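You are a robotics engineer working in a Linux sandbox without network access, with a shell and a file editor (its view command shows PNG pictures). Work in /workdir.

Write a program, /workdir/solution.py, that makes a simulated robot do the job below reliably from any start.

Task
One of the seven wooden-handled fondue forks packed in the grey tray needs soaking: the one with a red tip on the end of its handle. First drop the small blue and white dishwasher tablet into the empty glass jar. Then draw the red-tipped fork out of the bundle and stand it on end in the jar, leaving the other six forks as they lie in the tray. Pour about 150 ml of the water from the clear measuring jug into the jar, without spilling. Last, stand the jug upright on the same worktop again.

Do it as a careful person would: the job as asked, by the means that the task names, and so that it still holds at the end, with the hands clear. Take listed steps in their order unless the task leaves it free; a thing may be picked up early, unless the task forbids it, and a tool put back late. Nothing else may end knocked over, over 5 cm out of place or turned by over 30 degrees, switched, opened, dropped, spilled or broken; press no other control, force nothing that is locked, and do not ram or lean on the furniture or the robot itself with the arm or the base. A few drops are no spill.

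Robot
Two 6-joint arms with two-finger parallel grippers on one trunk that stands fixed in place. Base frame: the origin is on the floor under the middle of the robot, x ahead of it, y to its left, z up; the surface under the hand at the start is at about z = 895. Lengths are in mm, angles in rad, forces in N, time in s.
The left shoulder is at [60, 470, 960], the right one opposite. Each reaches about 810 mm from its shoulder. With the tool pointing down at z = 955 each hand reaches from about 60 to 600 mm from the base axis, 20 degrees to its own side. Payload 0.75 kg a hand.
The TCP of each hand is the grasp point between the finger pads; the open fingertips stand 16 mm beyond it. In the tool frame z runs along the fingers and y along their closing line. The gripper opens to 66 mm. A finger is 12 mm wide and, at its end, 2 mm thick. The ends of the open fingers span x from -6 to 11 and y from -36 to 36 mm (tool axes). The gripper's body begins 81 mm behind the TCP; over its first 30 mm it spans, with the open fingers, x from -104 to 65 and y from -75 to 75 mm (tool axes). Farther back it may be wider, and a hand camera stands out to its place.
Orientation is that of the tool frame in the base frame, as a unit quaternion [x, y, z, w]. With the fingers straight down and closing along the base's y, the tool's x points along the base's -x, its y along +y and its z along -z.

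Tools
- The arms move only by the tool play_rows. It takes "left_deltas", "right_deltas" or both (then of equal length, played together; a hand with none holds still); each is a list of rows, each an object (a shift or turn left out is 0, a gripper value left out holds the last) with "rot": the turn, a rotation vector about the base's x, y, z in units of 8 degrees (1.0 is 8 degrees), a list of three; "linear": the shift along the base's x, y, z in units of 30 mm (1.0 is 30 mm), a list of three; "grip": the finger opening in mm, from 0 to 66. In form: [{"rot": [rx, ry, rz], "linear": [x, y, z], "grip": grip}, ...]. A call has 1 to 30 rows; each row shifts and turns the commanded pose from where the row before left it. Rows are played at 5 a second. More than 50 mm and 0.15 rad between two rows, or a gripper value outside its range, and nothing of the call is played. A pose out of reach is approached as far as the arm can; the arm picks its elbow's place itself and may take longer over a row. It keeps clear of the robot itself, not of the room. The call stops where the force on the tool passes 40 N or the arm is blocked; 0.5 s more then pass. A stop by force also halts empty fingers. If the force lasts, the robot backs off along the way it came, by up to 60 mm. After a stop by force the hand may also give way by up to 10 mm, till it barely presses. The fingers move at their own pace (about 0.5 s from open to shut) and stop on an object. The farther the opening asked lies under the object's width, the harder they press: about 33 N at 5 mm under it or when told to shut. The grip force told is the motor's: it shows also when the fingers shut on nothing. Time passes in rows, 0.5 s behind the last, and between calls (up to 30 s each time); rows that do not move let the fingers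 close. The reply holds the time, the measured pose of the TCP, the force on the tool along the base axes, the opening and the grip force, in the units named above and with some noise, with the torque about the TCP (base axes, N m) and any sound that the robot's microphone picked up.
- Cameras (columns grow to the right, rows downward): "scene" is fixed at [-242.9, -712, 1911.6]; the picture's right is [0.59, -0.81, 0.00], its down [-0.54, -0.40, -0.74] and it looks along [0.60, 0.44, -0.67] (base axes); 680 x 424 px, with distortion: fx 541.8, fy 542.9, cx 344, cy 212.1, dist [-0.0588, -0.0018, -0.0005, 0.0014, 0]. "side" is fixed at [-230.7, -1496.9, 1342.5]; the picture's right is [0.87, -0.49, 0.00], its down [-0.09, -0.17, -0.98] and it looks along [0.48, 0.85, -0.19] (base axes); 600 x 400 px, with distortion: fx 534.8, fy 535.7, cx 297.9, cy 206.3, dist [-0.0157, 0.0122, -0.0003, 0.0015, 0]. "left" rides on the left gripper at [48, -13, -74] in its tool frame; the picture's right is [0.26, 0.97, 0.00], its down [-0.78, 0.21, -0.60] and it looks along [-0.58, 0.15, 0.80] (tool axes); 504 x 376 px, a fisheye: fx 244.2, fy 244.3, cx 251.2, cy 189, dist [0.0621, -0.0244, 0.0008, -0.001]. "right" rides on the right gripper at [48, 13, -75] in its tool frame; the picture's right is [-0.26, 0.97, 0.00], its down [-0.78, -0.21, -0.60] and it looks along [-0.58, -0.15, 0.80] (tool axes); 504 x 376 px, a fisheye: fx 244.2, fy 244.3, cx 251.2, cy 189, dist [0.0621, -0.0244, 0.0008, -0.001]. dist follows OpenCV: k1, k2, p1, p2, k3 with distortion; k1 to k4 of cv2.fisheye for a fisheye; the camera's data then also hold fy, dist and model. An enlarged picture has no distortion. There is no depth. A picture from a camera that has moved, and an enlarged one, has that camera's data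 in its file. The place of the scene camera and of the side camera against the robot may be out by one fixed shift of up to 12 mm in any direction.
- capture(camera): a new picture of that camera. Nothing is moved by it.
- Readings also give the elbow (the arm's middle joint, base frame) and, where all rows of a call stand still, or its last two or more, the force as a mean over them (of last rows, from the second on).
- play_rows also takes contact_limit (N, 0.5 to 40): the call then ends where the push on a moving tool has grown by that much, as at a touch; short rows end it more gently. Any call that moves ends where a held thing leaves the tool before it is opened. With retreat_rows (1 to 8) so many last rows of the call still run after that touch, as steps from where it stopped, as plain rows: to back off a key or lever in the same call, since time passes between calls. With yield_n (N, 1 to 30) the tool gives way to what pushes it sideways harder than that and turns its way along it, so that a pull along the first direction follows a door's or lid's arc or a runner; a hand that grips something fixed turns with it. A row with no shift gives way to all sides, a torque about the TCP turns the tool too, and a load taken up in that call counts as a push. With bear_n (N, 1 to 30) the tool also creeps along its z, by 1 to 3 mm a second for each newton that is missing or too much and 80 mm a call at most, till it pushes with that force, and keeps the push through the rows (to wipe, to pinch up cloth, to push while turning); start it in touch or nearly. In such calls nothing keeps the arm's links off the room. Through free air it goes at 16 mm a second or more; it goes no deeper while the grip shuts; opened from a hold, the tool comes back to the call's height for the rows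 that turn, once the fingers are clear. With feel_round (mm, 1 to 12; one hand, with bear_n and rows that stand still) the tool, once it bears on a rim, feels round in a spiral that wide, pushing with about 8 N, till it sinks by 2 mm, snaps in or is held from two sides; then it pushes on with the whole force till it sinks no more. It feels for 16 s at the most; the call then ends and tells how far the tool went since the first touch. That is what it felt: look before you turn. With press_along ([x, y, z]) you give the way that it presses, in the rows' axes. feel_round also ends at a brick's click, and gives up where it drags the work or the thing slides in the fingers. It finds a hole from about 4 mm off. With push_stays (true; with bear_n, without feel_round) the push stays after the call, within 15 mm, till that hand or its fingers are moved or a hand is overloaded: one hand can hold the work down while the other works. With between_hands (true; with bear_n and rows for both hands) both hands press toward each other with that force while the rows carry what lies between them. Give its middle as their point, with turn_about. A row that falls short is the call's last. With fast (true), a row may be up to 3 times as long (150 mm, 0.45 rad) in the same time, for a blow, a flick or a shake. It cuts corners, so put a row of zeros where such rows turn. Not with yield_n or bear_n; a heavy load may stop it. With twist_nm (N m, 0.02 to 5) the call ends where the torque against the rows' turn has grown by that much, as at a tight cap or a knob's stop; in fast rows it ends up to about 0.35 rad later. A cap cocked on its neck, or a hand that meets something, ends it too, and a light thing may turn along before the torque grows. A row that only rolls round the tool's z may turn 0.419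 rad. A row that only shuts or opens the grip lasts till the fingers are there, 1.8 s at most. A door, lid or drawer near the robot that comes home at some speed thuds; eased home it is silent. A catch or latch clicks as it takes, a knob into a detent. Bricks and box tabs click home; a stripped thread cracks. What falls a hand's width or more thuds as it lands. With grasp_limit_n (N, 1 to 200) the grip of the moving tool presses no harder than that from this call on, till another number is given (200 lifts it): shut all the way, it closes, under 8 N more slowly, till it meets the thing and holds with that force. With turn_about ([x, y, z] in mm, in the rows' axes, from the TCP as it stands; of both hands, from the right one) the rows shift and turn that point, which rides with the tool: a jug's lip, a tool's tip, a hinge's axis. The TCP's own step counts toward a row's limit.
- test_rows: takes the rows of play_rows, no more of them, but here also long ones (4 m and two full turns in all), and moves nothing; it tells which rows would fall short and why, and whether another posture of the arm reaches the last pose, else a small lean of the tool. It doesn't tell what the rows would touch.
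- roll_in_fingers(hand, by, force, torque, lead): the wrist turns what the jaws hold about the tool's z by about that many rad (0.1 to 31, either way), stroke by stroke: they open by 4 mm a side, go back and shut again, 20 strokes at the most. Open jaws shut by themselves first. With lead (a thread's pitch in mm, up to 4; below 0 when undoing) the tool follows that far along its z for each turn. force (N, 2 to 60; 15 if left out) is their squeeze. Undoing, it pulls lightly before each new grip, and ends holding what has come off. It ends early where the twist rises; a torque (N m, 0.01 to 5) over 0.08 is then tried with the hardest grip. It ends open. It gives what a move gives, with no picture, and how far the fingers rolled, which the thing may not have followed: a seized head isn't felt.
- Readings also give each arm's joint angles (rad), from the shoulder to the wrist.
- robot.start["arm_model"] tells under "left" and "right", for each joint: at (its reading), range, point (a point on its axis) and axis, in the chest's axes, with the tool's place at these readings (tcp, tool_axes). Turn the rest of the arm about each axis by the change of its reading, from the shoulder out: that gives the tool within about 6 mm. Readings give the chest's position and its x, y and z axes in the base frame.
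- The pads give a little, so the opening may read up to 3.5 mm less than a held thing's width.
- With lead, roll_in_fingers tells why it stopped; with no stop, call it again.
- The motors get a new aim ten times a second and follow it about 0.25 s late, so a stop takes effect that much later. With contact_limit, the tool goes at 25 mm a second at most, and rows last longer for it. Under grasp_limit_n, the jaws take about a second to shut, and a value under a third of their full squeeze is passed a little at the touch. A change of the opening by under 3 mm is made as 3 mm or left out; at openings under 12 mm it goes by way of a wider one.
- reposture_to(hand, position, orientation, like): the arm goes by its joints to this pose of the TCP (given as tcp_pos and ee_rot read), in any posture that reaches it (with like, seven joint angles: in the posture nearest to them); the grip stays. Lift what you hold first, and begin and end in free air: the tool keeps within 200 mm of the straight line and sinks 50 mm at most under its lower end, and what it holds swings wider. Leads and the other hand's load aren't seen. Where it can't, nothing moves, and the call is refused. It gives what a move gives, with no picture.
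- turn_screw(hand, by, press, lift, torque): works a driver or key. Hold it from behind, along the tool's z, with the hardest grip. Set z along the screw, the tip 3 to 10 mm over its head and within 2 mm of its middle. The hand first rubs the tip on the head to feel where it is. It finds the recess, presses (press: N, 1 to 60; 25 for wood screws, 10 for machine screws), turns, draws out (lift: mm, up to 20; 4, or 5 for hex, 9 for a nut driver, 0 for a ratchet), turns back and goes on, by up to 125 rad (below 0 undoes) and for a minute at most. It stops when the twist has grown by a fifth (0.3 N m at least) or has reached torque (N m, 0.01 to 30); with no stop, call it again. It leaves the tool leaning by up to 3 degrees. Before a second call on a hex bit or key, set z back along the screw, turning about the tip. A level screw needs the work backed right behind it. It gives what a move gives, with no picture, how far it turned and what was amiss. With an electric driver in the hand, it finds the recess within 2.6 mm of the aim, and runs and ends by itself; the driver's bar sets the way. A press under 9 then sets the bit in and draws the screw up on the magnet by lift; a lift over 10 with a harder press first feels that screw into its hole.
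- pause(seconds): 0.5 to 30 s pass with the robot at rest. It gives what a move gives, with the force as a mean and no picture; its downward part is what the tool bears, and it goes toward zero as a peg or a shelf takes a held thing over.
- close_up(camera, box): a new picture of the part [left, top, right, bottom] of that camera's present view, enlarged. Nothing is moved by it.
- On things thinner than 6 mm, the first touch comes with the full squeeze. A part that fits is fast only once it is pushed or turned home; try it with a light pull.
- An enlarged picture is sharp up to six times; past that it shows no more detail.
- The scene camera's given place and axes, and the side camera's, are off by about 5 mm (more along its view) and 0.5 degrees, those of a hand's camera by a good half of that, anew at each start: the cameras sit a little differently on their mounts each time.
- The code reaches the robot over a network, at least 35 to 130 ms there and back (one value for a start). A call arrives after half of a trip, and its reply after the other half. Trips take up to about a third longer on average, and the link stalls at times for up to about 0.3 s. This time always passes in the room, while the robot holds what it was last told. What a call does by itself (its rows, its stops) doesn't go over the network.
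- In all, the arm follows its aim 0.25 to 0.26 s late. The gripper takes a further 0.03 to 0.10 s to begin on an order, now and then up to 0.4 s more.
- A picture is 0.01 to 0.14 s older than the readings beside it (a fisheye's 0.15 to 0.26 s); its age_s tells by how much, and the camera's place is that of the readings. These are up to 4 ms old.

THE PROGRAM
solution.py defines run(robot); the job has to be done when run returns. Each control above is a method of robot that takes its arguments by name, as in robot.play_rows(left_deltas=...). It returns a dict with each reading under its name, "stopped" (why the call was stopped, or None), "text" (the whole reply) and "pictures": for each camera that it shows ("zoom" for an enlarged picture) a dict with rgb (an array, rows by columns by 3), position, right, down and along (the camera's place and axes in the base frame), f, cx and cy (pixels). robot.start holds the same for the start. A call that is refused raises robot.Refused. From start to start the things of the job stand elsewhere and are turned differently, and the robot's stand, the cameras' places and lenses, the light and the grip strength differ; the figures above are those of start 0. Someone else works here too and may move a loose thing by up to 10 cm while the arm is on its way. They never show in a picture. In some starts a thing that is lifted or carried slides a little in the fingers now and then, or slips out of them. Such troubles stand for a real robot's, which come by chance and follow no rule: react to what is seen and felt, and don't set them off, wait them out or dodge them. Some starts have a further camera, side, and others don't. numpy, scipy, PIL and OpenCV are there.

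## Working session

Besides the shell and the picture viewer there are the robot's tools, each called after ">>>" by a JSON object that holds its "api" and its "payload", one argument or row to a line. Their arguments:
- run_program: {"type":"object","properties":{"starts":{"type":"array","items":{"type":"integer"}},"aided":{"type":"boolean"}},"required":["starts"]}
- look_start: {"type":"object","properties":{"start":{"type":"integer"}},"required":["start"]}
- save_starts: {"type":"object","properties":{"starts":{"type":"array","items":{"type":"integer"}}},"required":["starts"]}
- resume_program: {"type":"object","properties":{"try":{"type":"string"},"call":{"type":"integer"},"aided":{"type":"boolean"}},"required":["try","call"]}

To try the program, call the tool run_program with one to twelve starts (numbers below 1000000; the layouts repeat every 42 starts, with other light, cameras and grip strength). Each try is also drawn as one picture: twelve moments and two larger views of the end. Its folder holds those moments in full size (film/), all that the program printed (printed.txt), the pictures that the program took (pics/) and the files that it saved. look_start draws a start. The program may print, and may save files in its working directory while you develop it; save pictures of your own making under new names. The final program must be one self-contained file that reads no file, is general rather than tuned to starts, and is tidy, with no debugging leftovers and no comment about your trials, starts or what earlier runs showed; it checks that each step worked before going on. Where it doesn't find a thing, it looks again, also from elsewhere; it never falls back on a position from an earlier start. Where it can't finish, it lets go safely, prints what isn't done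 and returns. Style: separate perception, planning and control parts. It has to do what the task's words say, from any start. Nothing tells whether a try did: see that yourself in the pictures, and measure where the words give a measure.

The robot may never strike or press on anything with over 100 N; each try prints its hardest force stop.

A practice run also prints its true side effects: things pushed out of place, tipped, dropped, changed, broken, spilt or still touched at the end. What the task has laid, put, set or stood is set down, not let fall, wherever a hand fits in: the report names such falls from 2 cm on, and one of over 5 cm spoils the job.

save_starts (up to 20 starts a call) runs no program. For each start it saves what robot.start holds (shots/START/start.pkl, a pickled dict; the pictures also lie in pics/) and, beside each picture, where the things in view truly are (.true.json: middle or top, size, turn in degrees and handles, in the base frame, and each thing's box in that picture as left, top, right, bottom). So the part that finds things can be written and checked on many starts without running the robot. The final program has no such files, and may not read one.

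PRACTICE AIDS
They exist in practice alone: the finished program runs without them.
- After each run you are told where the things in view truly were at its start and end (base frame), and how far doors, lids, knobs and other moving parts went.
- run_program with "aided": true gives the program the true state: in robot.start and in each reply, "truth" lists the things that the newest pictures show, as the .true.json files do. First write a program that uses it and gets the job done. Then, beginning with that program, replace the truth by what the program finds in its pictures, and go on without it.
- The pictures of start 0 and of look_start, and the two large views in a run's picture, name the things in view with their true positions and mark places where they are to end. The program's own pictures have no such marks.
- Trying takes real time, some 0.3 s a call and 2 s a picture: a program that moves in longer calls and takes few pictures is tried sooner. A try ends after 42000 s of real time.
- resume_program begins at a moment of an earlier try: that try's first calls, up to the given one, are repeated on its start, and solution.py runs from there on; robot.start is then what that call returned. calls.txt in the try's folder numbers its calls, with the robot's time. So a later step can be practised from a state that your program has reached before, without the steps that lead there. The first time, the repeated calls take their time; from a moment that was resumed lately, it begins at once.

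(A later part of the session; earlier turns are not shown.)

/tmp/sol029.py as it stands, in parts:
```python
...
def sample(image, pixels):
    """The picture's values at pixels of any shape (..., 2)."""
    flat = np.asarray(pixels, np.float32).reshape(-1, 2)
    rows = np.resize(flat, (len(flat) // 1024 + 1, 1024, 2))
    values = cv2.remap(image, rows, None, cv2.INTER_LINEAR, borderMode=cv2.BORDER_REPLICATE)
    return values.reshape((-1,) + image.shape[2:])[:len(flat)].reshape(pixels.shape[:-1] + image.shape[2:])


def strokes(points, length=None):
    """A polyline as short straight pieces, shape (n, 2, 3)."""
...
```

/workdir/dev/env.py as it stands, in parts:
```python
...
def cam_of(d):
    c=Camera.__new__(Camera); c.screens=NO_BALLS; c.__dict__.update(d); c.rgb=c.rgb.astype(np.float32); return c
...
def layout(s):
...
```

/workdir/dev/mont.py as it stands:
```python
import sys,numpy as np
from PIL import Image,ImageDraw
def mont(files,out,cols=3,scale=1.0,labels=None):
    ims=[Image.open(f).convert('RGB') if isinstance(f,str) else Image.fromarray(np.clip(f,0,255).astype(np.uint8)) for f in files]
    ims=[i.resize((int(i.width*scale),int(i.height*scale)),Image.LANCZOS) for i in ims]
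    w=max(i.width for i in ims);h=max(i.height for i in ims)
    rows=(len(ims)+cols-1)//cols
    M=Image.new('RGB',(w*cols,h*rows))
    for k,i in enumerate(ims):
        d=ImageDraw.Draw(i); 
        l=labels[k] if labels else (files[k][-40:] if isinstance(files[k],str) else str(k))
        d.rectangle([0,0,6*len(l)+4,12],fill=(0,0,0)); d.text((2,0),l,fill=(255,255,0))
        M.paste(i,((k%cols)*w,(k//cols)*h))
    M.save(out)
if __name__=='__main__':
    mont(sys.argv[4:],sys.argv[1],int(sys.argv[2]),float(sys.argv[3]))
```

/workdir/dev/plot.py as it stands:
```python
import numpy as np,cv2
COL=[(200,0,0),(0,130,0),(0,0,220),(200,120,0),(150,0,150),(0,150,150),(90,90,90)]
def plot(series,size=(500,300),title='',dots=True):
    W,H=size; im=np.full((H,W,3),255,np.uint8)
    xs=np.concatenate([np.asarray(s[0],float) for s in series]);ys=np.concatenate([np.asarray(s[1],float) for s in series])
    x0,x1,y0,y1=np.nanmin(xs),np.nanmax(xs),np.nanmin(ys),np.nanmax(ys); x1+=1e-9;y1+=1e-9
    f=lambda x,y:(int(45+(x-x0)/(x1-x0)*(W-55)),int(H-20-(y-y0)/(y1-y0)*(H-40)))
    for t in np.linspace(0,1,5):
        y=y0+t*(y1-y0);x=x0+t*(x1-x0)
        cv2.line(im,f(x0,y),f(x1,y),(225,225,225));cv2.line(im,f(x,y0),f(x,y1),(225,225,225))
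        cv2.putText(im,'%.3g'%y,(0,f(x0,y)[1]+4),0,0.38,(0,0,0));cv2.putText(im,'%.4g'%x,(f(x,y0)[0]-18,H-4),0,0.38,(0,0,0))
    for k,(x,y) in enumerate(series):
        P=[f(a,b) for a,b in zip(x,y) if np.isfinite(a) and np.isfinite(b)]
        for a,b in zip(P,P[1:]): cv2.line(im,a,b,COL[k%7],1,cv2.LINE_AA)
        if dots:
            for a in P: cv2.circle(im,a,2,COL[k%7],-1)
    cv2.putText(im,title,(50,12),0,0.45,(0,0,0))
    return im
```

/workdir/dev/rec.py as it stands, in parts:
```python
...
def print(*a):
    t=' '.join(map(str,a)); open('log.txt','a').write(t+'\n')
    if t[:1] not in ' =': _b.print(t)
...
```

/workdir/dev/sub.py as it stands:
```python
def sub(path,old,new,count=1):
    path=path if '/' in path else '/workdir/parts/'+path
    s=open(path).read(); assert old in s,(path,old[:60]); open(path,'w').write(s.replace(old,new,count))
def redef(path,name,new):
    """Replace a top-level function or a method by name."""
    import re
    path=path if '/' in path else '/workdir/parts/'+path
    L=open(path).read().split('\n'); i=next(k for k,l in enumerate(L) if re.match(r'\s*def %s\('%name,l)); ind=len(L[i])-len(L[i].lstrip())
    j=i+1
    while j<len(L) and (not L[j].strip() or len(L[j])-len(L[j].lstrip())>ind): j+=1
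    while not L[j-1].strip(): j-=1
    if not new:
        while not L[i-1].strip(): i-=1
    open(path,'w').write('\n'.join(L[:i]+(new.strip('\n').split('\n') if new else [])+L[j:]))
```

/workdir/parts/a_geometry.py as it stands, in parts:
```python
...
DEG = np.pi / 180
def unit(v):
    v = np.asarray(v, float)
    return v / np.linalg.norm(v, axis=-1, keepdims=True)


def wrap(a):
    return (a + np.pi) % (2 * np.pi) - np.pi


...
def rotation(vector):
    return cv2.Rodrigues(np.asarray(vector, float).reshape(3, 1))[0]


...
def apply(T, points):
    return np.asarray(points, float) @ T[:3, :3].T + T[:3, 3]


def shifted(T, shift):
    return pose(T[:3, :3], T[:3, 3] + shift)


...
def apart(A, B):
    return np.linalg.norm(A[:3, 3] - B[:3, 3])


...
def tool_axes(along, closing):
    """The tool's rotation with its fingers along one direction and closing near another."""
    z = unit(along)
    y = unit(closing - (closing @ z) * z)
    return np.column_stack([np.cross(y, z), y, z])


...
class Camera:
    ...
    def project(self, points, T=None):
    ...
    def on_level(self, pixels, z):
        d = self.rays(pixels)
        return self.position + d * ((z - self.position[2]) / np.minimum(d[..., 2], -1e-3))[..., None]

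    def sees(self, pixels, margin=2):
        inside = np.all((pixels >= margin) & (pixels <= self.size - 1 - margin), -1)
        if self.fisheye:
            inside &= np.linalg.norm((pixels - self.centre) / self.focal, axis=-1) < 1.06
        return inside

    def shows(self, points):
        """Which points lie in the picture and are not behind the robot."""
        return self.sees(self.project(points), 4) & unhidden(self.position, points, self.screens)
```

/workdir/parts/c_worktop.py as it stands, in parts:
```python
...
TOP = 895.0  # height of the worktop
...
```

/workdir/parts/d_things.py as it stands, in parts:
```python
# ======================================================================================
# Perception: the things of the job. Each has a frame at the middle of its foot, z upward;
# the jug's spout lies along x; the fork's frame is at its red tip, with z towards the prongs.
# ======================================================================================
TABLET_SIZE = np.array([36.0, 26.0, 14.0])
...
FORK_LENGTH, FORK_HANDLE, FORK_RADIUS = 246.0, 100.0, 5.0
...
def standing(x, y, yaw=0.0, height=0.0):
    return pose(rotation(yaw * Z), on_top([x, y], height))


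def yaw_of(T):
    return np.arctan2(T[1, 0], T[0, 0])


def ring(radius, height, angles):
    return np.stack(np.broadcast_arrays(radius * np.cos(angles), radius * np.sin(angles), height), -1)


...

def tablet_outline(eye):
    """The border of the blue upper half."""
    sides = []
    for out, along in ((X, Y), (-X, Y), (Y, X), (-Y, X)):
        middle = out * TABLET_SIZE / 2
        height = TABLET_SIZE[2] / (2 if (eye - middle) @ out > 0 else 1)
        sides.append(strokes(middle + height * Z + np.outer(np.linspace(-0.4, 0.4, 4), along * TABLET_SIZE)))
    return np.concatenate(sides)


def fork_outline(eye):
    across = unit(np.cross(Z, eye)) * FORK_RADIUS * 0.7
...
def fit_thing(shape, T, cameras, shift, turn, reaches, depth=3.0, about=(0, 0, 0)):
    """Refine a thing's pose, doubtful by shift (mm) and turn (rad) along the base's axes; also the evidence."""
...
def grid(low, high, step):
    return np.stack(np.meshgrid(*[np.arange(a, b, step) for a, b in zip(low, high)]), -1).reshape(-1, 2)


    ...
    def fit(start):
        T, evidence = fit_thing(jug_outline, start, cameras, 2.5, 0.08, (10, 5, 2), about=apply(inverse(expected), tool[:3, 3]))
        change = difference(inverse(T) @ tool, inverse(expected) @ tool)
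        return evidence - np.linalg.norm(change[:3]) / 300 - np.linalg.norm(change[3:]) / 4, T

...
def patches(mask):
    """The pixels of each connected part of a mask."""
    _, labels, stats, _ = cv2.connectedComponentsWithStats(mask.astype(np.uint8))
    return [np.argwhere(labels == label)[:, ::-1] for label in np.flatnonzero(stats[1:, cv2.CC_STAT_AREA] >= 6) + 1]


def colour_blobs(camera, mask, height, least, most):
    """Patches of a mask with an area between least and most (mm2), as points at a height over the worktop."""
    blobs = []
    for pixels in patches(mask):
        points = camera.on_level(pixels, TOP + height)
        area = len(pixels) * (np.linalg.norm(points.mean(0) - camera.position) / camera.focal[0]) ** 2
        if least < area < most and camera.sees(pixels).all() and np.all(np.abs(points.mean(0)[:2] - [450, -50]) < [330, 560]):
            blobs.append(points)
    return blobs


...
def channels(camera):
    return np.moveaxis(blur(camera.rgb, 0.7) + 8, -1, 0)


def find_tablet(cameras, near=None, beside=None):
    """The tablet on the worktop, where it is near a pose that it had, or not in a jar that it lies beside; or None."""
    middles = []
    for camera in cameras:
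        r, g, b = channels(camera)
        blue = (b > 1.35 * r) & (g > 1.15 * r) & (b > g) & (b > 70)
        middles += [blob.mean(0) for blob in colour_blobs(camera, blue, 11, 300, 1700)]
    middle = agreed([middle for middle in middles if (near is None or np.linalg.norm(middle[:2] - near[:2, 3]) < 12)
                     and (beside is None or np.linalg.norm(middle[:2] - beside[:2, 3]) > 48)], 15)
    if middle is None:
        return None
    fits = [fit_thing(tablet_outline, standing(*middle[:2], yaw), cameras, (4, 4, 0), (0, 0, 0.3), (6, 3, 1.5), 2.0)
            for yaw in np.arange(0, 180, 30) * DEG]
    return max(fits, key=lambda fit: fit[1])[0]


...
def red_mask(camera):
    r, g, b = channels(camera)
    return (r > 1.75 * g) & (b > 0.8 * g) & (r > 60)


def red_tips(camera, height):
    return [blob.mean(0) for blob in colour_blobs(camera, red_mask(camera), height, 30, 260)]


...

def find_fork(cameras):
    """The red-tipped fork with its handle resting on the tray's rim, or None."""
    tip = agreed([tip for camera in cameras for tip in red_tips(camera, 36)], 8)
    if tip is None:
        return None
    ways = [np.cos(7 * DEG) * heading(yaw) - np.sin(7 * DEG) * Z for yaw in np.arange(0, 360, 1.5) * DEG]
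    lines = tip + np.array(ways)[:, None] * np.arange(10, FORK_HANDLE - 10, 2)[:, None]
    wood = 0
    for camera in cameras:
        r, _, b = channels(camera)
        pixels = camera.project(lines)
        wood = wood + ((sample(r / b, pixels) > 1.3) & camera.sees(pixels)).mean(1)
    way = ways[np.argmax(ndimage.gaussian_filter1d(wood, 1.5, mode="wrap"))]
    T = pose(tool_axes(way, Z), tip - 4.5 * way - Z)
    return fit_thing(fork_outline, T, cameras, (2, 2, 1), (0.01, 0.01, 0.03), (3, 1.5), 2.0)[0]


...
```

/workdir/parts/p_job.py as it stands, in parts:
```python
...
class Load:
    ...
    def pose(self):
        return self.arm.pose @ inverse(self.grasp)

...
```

View /workdir/out/m.png

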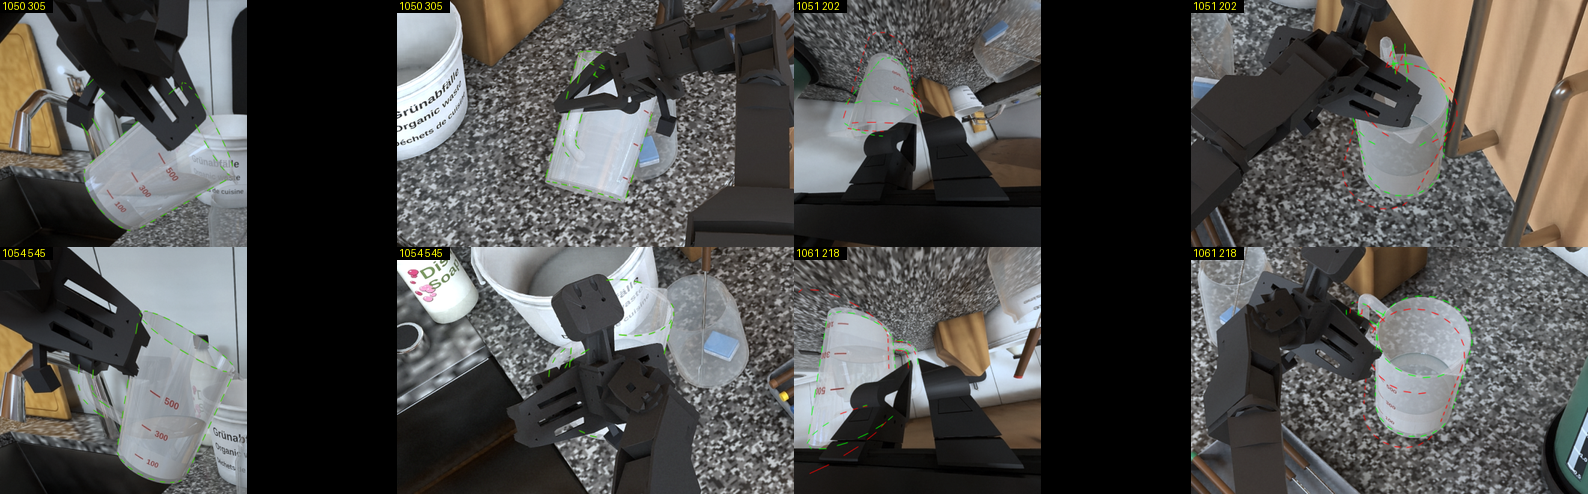

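```bash
cd /workdir && export OMP_NUM_THREADS=1 && cp -r parts /workdir/out/parts_032 && python3 - <<'E'
import sys; sys.path.insert(0,'dev')
from sub import *
sub('d_things.py','''# Perception: the things of the job. Each has a frame at the middle of its foot, z upward;
# the jug's spout lies along x; the fork's frame is at its red tip, with z towards the prongs.''','''# Perception: the things of the job. A vessel's frame is at the middle of its foot, z upward,
# and the jug's spout lies along x. The tablet's is at its middle, z towards its blue face;
# the fork's is at its red tip, z towards the prongs.''')
redef('d_things.py','tablet_outline','''
def tablet_outline(eye):
    """The tablet's border, and the seam between its two colours."""
    half, lines = TABLET_SIZE / 2 - 0.4, []
    for along, a, b in ((X, Y, Z), (Y, Z, X), (Z, X, Y)):
        corners = np.array([a + b, a - b, b - a, -a - b]) * half
        aside = unit(corners - eye) @ np.cross(along, eye)
        lines += [(corners[np.argmin(aside)], along), (corners[np.argmax(aside)], along)]
    lines += [(np.sign(eye) * half * X, Y), (np.sign(eye) * half * Y, X)]
    return np.concatenate([strokes(middle + np.outer(np.linspace(-0.8, 0.8, 3), along * half)) for middle, along in lines])
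''')
redef('d_things.py','colour_blobs','''
def sightings(camera, mask, least, most):
    """(eye, ray) towards each patch of a mask on the worktop with an area between least and most (mm2)."""
    found = []
    for pixels in patches(mask):
        point = camera.on_level(pixels, TOP + 20).mean(0)
        area = len(pixels) * (np.linalg.norm(point - camera.position) / camera.focal[0]) ** 2
        if least < area < most and camera.sees(pixels).all() and np.all(np.abs(point[:2] - [450, -50]) < [330, 560]):
            found.append((camera.position, unit(point - camera.position)))
    return found
''')
redef('d_things.py','agreed','''
def meeting(sights, heights, within, allowed=lambda points: True):
    """The allowed point, at one of some heights over the worktop, in which most lines of sight meet; None unless two do."""
    if len(sights) < 2:
        return None
    eyes, rays = np.swapaxes(sights, 0, 1)
    points = eyes + rays * ((TOP + np.array(heights)[:, None] - eyes[:, 2]) / rays[:, 2])[..., None]
    misses = np.linalg.norm(np.cross(points[:, :, None] - eyes, rays), axis=-1)
    votes = np.maximum(1 - (misses / within) ** 2, 0) * np.asarray(allowed(points))[..., None]
    level, seed = np.unravel_index(np.argmax(votes.sum(-1)), points.shape[:2])
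    return np.average(points[level], 0, votes[level, seed]) if votes[level, seed].sum() > 1.3 else None
''')
redef('d_things.py','find_tablet','''
def blue_mask(camera):
    r, g, b = channels(camera)
    return (b > 1.3 * r) & (g > 1.12 * r) & (b > g) & (g > 0.6 * b) & (b > 70)


def tablet_likeness(tablets, cameras):
    """For each of many poses, from 0 to 1: how well the tablet's blue and white show in the pictures."""
    steps = (-0.8, -0.27, 0.27, 0.8)
    spots = np.array([np.roll([side, u, v], k) for k in range(3) for side in (-1, 1) for u in steps for v in steps])
    normals = np.trunc(spots)
    areas, blue = TABLET_SIZE.prod() / (np.abs(normals) @ TABLET_SIZE), spots[:, 2] > 0
    points = np.einsum("nij,mj->nmi", tablets[:, :3, :3], spots * TABLET_SIZE / 2) + tablets[:, None, :3, 3]
    normals, matched, shown = np.einsum("nij,mj->nmi", tablets[:, :3, :3], normals), 0, 1e-9
    for camera in cameras:
        if camera.shows(tablets[:1, :3, 3])[0]:
            colours = np.dstack([blue_mask(camera), np.clip((channels(camera).min(0) - 125) / 40, 0, 1)]).astype(np.float32)
            seen = sample(colours, camera.project(points))
            weights = np.maximum(normals @ unit(camera.position - tablets[0, :3, 3]), 0) * areas
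            matched, shown = matched + weights * np.where(blue, seen[..., 0], seen[..., 1] * (1 - seen[..., 0])), shown + weights
    return sum(share * (matched * part).sum(-1) / (shown * part).sum(-1) for share, part in ((0.65, blue), (0.35, ~blue)))


def find_tablet(cameras, jar):
    """The tablet outside the jar, on any of its faces, on the worktop or on something low; or None."""
    sights = [sight for camera in cameras for sight in sightings(camera, blue_mask(camera), 110, 1700)]
    sights = [(eye, ray) for eye, ray in sights if np.linalg.norm(np.cross(apply(jar, 14 * Z) - eye, ray)) > 33]
    middle = meeting(sights, np.arange(4, 56, 3), 22)
    if middle is None:
        return None
    fits = []
    for turn, size in ((0 * X, 14), (np.pi * X, 14), (np.pi / 2 * X, 26), (np.pi / 2 * Y, 36)):
        tablets = np.array([standing(*xy, yaw, max(middle[2] - TOP + up, size / 2)) @ pose(rotation(turn)) for up in (-60, -2)
                            for xy in middle[:2] + grid([-12, -12], [13, 13], 4) for yaw in np.arange(0, 360 if size > 14 else 180, 15) * DEG])
        for group in np.split(tablets, 2):
            T = group[np.argmax(tablet_likeness(group, cameras))]
            raised = T[2, 3] - TOP > size / 2 + 1
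            T = fit_thing(tablet_outline, T, cameras, (3, 3, 3 * raised), (0.15 * raised, 0.15 * raised, 0.2), (4, 2, 1.5), 2.0)[0]
            fits.append((tablet_likeness(T[None], cameras)[0] - 0.05 * raised, T))
    likeness, T = max(fits, key=lambda fit: fit[0])
    print("      tablet likeness", [round(float(fit[0]), 2) for fit in fits], (T[:3, 3] - TOP * Z).round())  #DBG
    return T if likeness > 0.45 else None


def refind_tablet(last, cameras):
    """The tablet from near by; None if it no longer lies where it did."""
    tablets = np.array([shifted(last, [*xy, 0]) for xy in grid([-16, -16], [17, 17], 2)])
    T = tablets[np.argmax(tablet_likeness(tablets, cameras))]
    T = fit_thing(tablet_outline, T, cameras, (3, 3, 0), (0, 0, 0.2), (4, 2, 1.5), 2.0)[0]
    print("      tablet again", tablet_likeness(T[None], cameras).round(2))  #DBG
    return T if tablet_likeness(T[None], cameras)[0] > 0.5 and apart(T, last) < 14 else None
''')
redef('d_things.py','red_tips','')
redef('d_things.py','find_fork','''
def find_fork(cameras, last=None):
    """The red-tipped fork where it lies, or None. With its last pose, one point of view is enough."""
    sights = [sight for camera in cameras for sight in sightings(camera, red_mask(camera), 25, 300)]
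    tip = meeting(sights, np.arange(4, 60.0) if last is None else [apply(last, 4.5 * Z)[2] - TOP + 1], 8)
    if tip is None:
        return None
    slopes = np.arange(-15, 16, 2.5) * DEG if last is None else np.arcsin(last[2:3, 2])
    yaws = np.arange(0, 360, 1.5) * DEG
    ways = np.array([ring(np.cos(slope), np.sin(slope), yaws) for slope in slopes if tip[2] + 200 * np.sin(slope) > TOP - 8])
    lines = tip + ways[..., None, :] * np.arange(10, FORK_HANDLE - 10, 2)[:, None]
    wood = 0
    for camera in cameras:
        r, _, b = channels(camera)
        pixels = camera.project(lines)
        wood = wood + ((sample(r / b, pixels) > 1.3) & camera.sees(pixels)).mean(-1)
    way = ways.reshape(-1, 3)[np.argmax(ndimage.gaussian_filter1d(wood, 1.5, mode="wrap"))]
    T = pose(tool_axes(way, Z), tip - 4.5 * way - Z)
    return fit_thing(fork_outline, T, cameras, (2, 2, 1), (0.03, 0.03, 0.03) if last is None else (0.01, 0.01, 0.03), (3, 1.5), 2.0)[0]
''')
E
cat > dev/t_find2.py <<'E'
exec(open('/workdir/dev/env.py').read())
import time
for d in pickle.load(open('out/looks.pkl','rb')):
    if ':' in d['name'] and int(d['name'].split(':')[1])>30: continue
    cams=[cam_of(dict(c,rgb=cv2.imdecode(c['rgb'],1))) for c in d['cams']]; L=layout(int(d['name'].split('start')[1].split(':')[0])); t=time.time()
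    T=find_tablet(cams,standing(*L['jar'])); t=time.time()-t; F=find_fork(cams)
    print(d['name'],(T[:2,3]-L['tablet'][:2]).round(1),round(wrap(2*(yaw_of(T)-L['tablet'][2]-np.pi/2))/2/DEG),'%.0fs'%t,'fork',(F[:3,3]-[*L['fork'],895]).round(1),(np.arcsin(F[[0,2],2])/DEG).round(1),flush=True)
E
timeout 570 python3 dev/t_find2.py
```

```text
      tablet likeness [0.05, 0.0, 0.02, -0.02, 0.11, 0.06, 0.11, 0.06] [386. -66.  18.]Traceback (most recent call last):
  File "/workdir/dev/t_find2.py", line 7, in <module>
    print(d['name'],(T[:2,3]-L['tablet'][:2]).round(1),round(wrap(2*(yaw_of(T)-L['tablet'][2]-np.pi/2))/2/DEG),'%.0fs'%t,'fork',(F[:3,3]-[*L['fork'],895]).round(1),(np.arcsin(F[[0,2],2])/DEG).round(1),flush=True)
                     ~^^^^^^
TypeError: 'NoneType' object is not subscriptable
```

```bash
cd /workdir; ls parts dev out | head -120; wc -l parts/*.py
```

```text
dev:
build.sh
calls.py
env.py
mk_looks.py
mont.py
old_replay.py
pics.py
plot.py
rec.py
replay.py
sub.py
summ.py
summ2.py
t1.py
t_ba.py
t_band.py
t_cab.py
t_cal.py
t_find.py
t_find2.py
t_fing.py
t_fing2.py
t_fric.py
t_grain.py
t_hand.py
t_held.py
t_kin.py
t_lag.py
t_loc.py
t_lv0.py
t_lv1.py
t_lv2.py
t_lv3.py
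t_mem.py
t_model.py
t_model2.py
t_model3.py
t_model4.py
t_p2.py
t_plan.py
t_post.py
t_prof.py
t_survey.py
t_tau.py
t_tau2.py
t_true.py
t_v.py
t_w.py
t_wire.py
t_wire2.py
t_yaw.py
zooms.py

out:
V.pkl
a.txt
b.txt
band.pkl
loc.pkl
looks.pkl
m.png
m1.png
map.png
p1.txt
p2.txt
parts_032
sc1068.pkl
summ.txt
true.pkl

parts:
a_geometry.py
b_outline.py
c_worktop.py
d_things.py
e_water.py
f_space.py
g_plans.py
h_posts.py
m_arm.py
n_eyes.py
p_job.py
   256 parts/a_geometry.py
    83 parts/b_outline.py
   210 parts/c_worktop.py
   376 parts/d_things.py
    48 parts/e_water.py
   186 parts/f_space.py
   340 parts/g_plans.py
    56 parts/h_posts.py
   174 parts/m_arm.py
   123 parts/n_eyes.py
   440 parts/p_job.py
  2292 total
```

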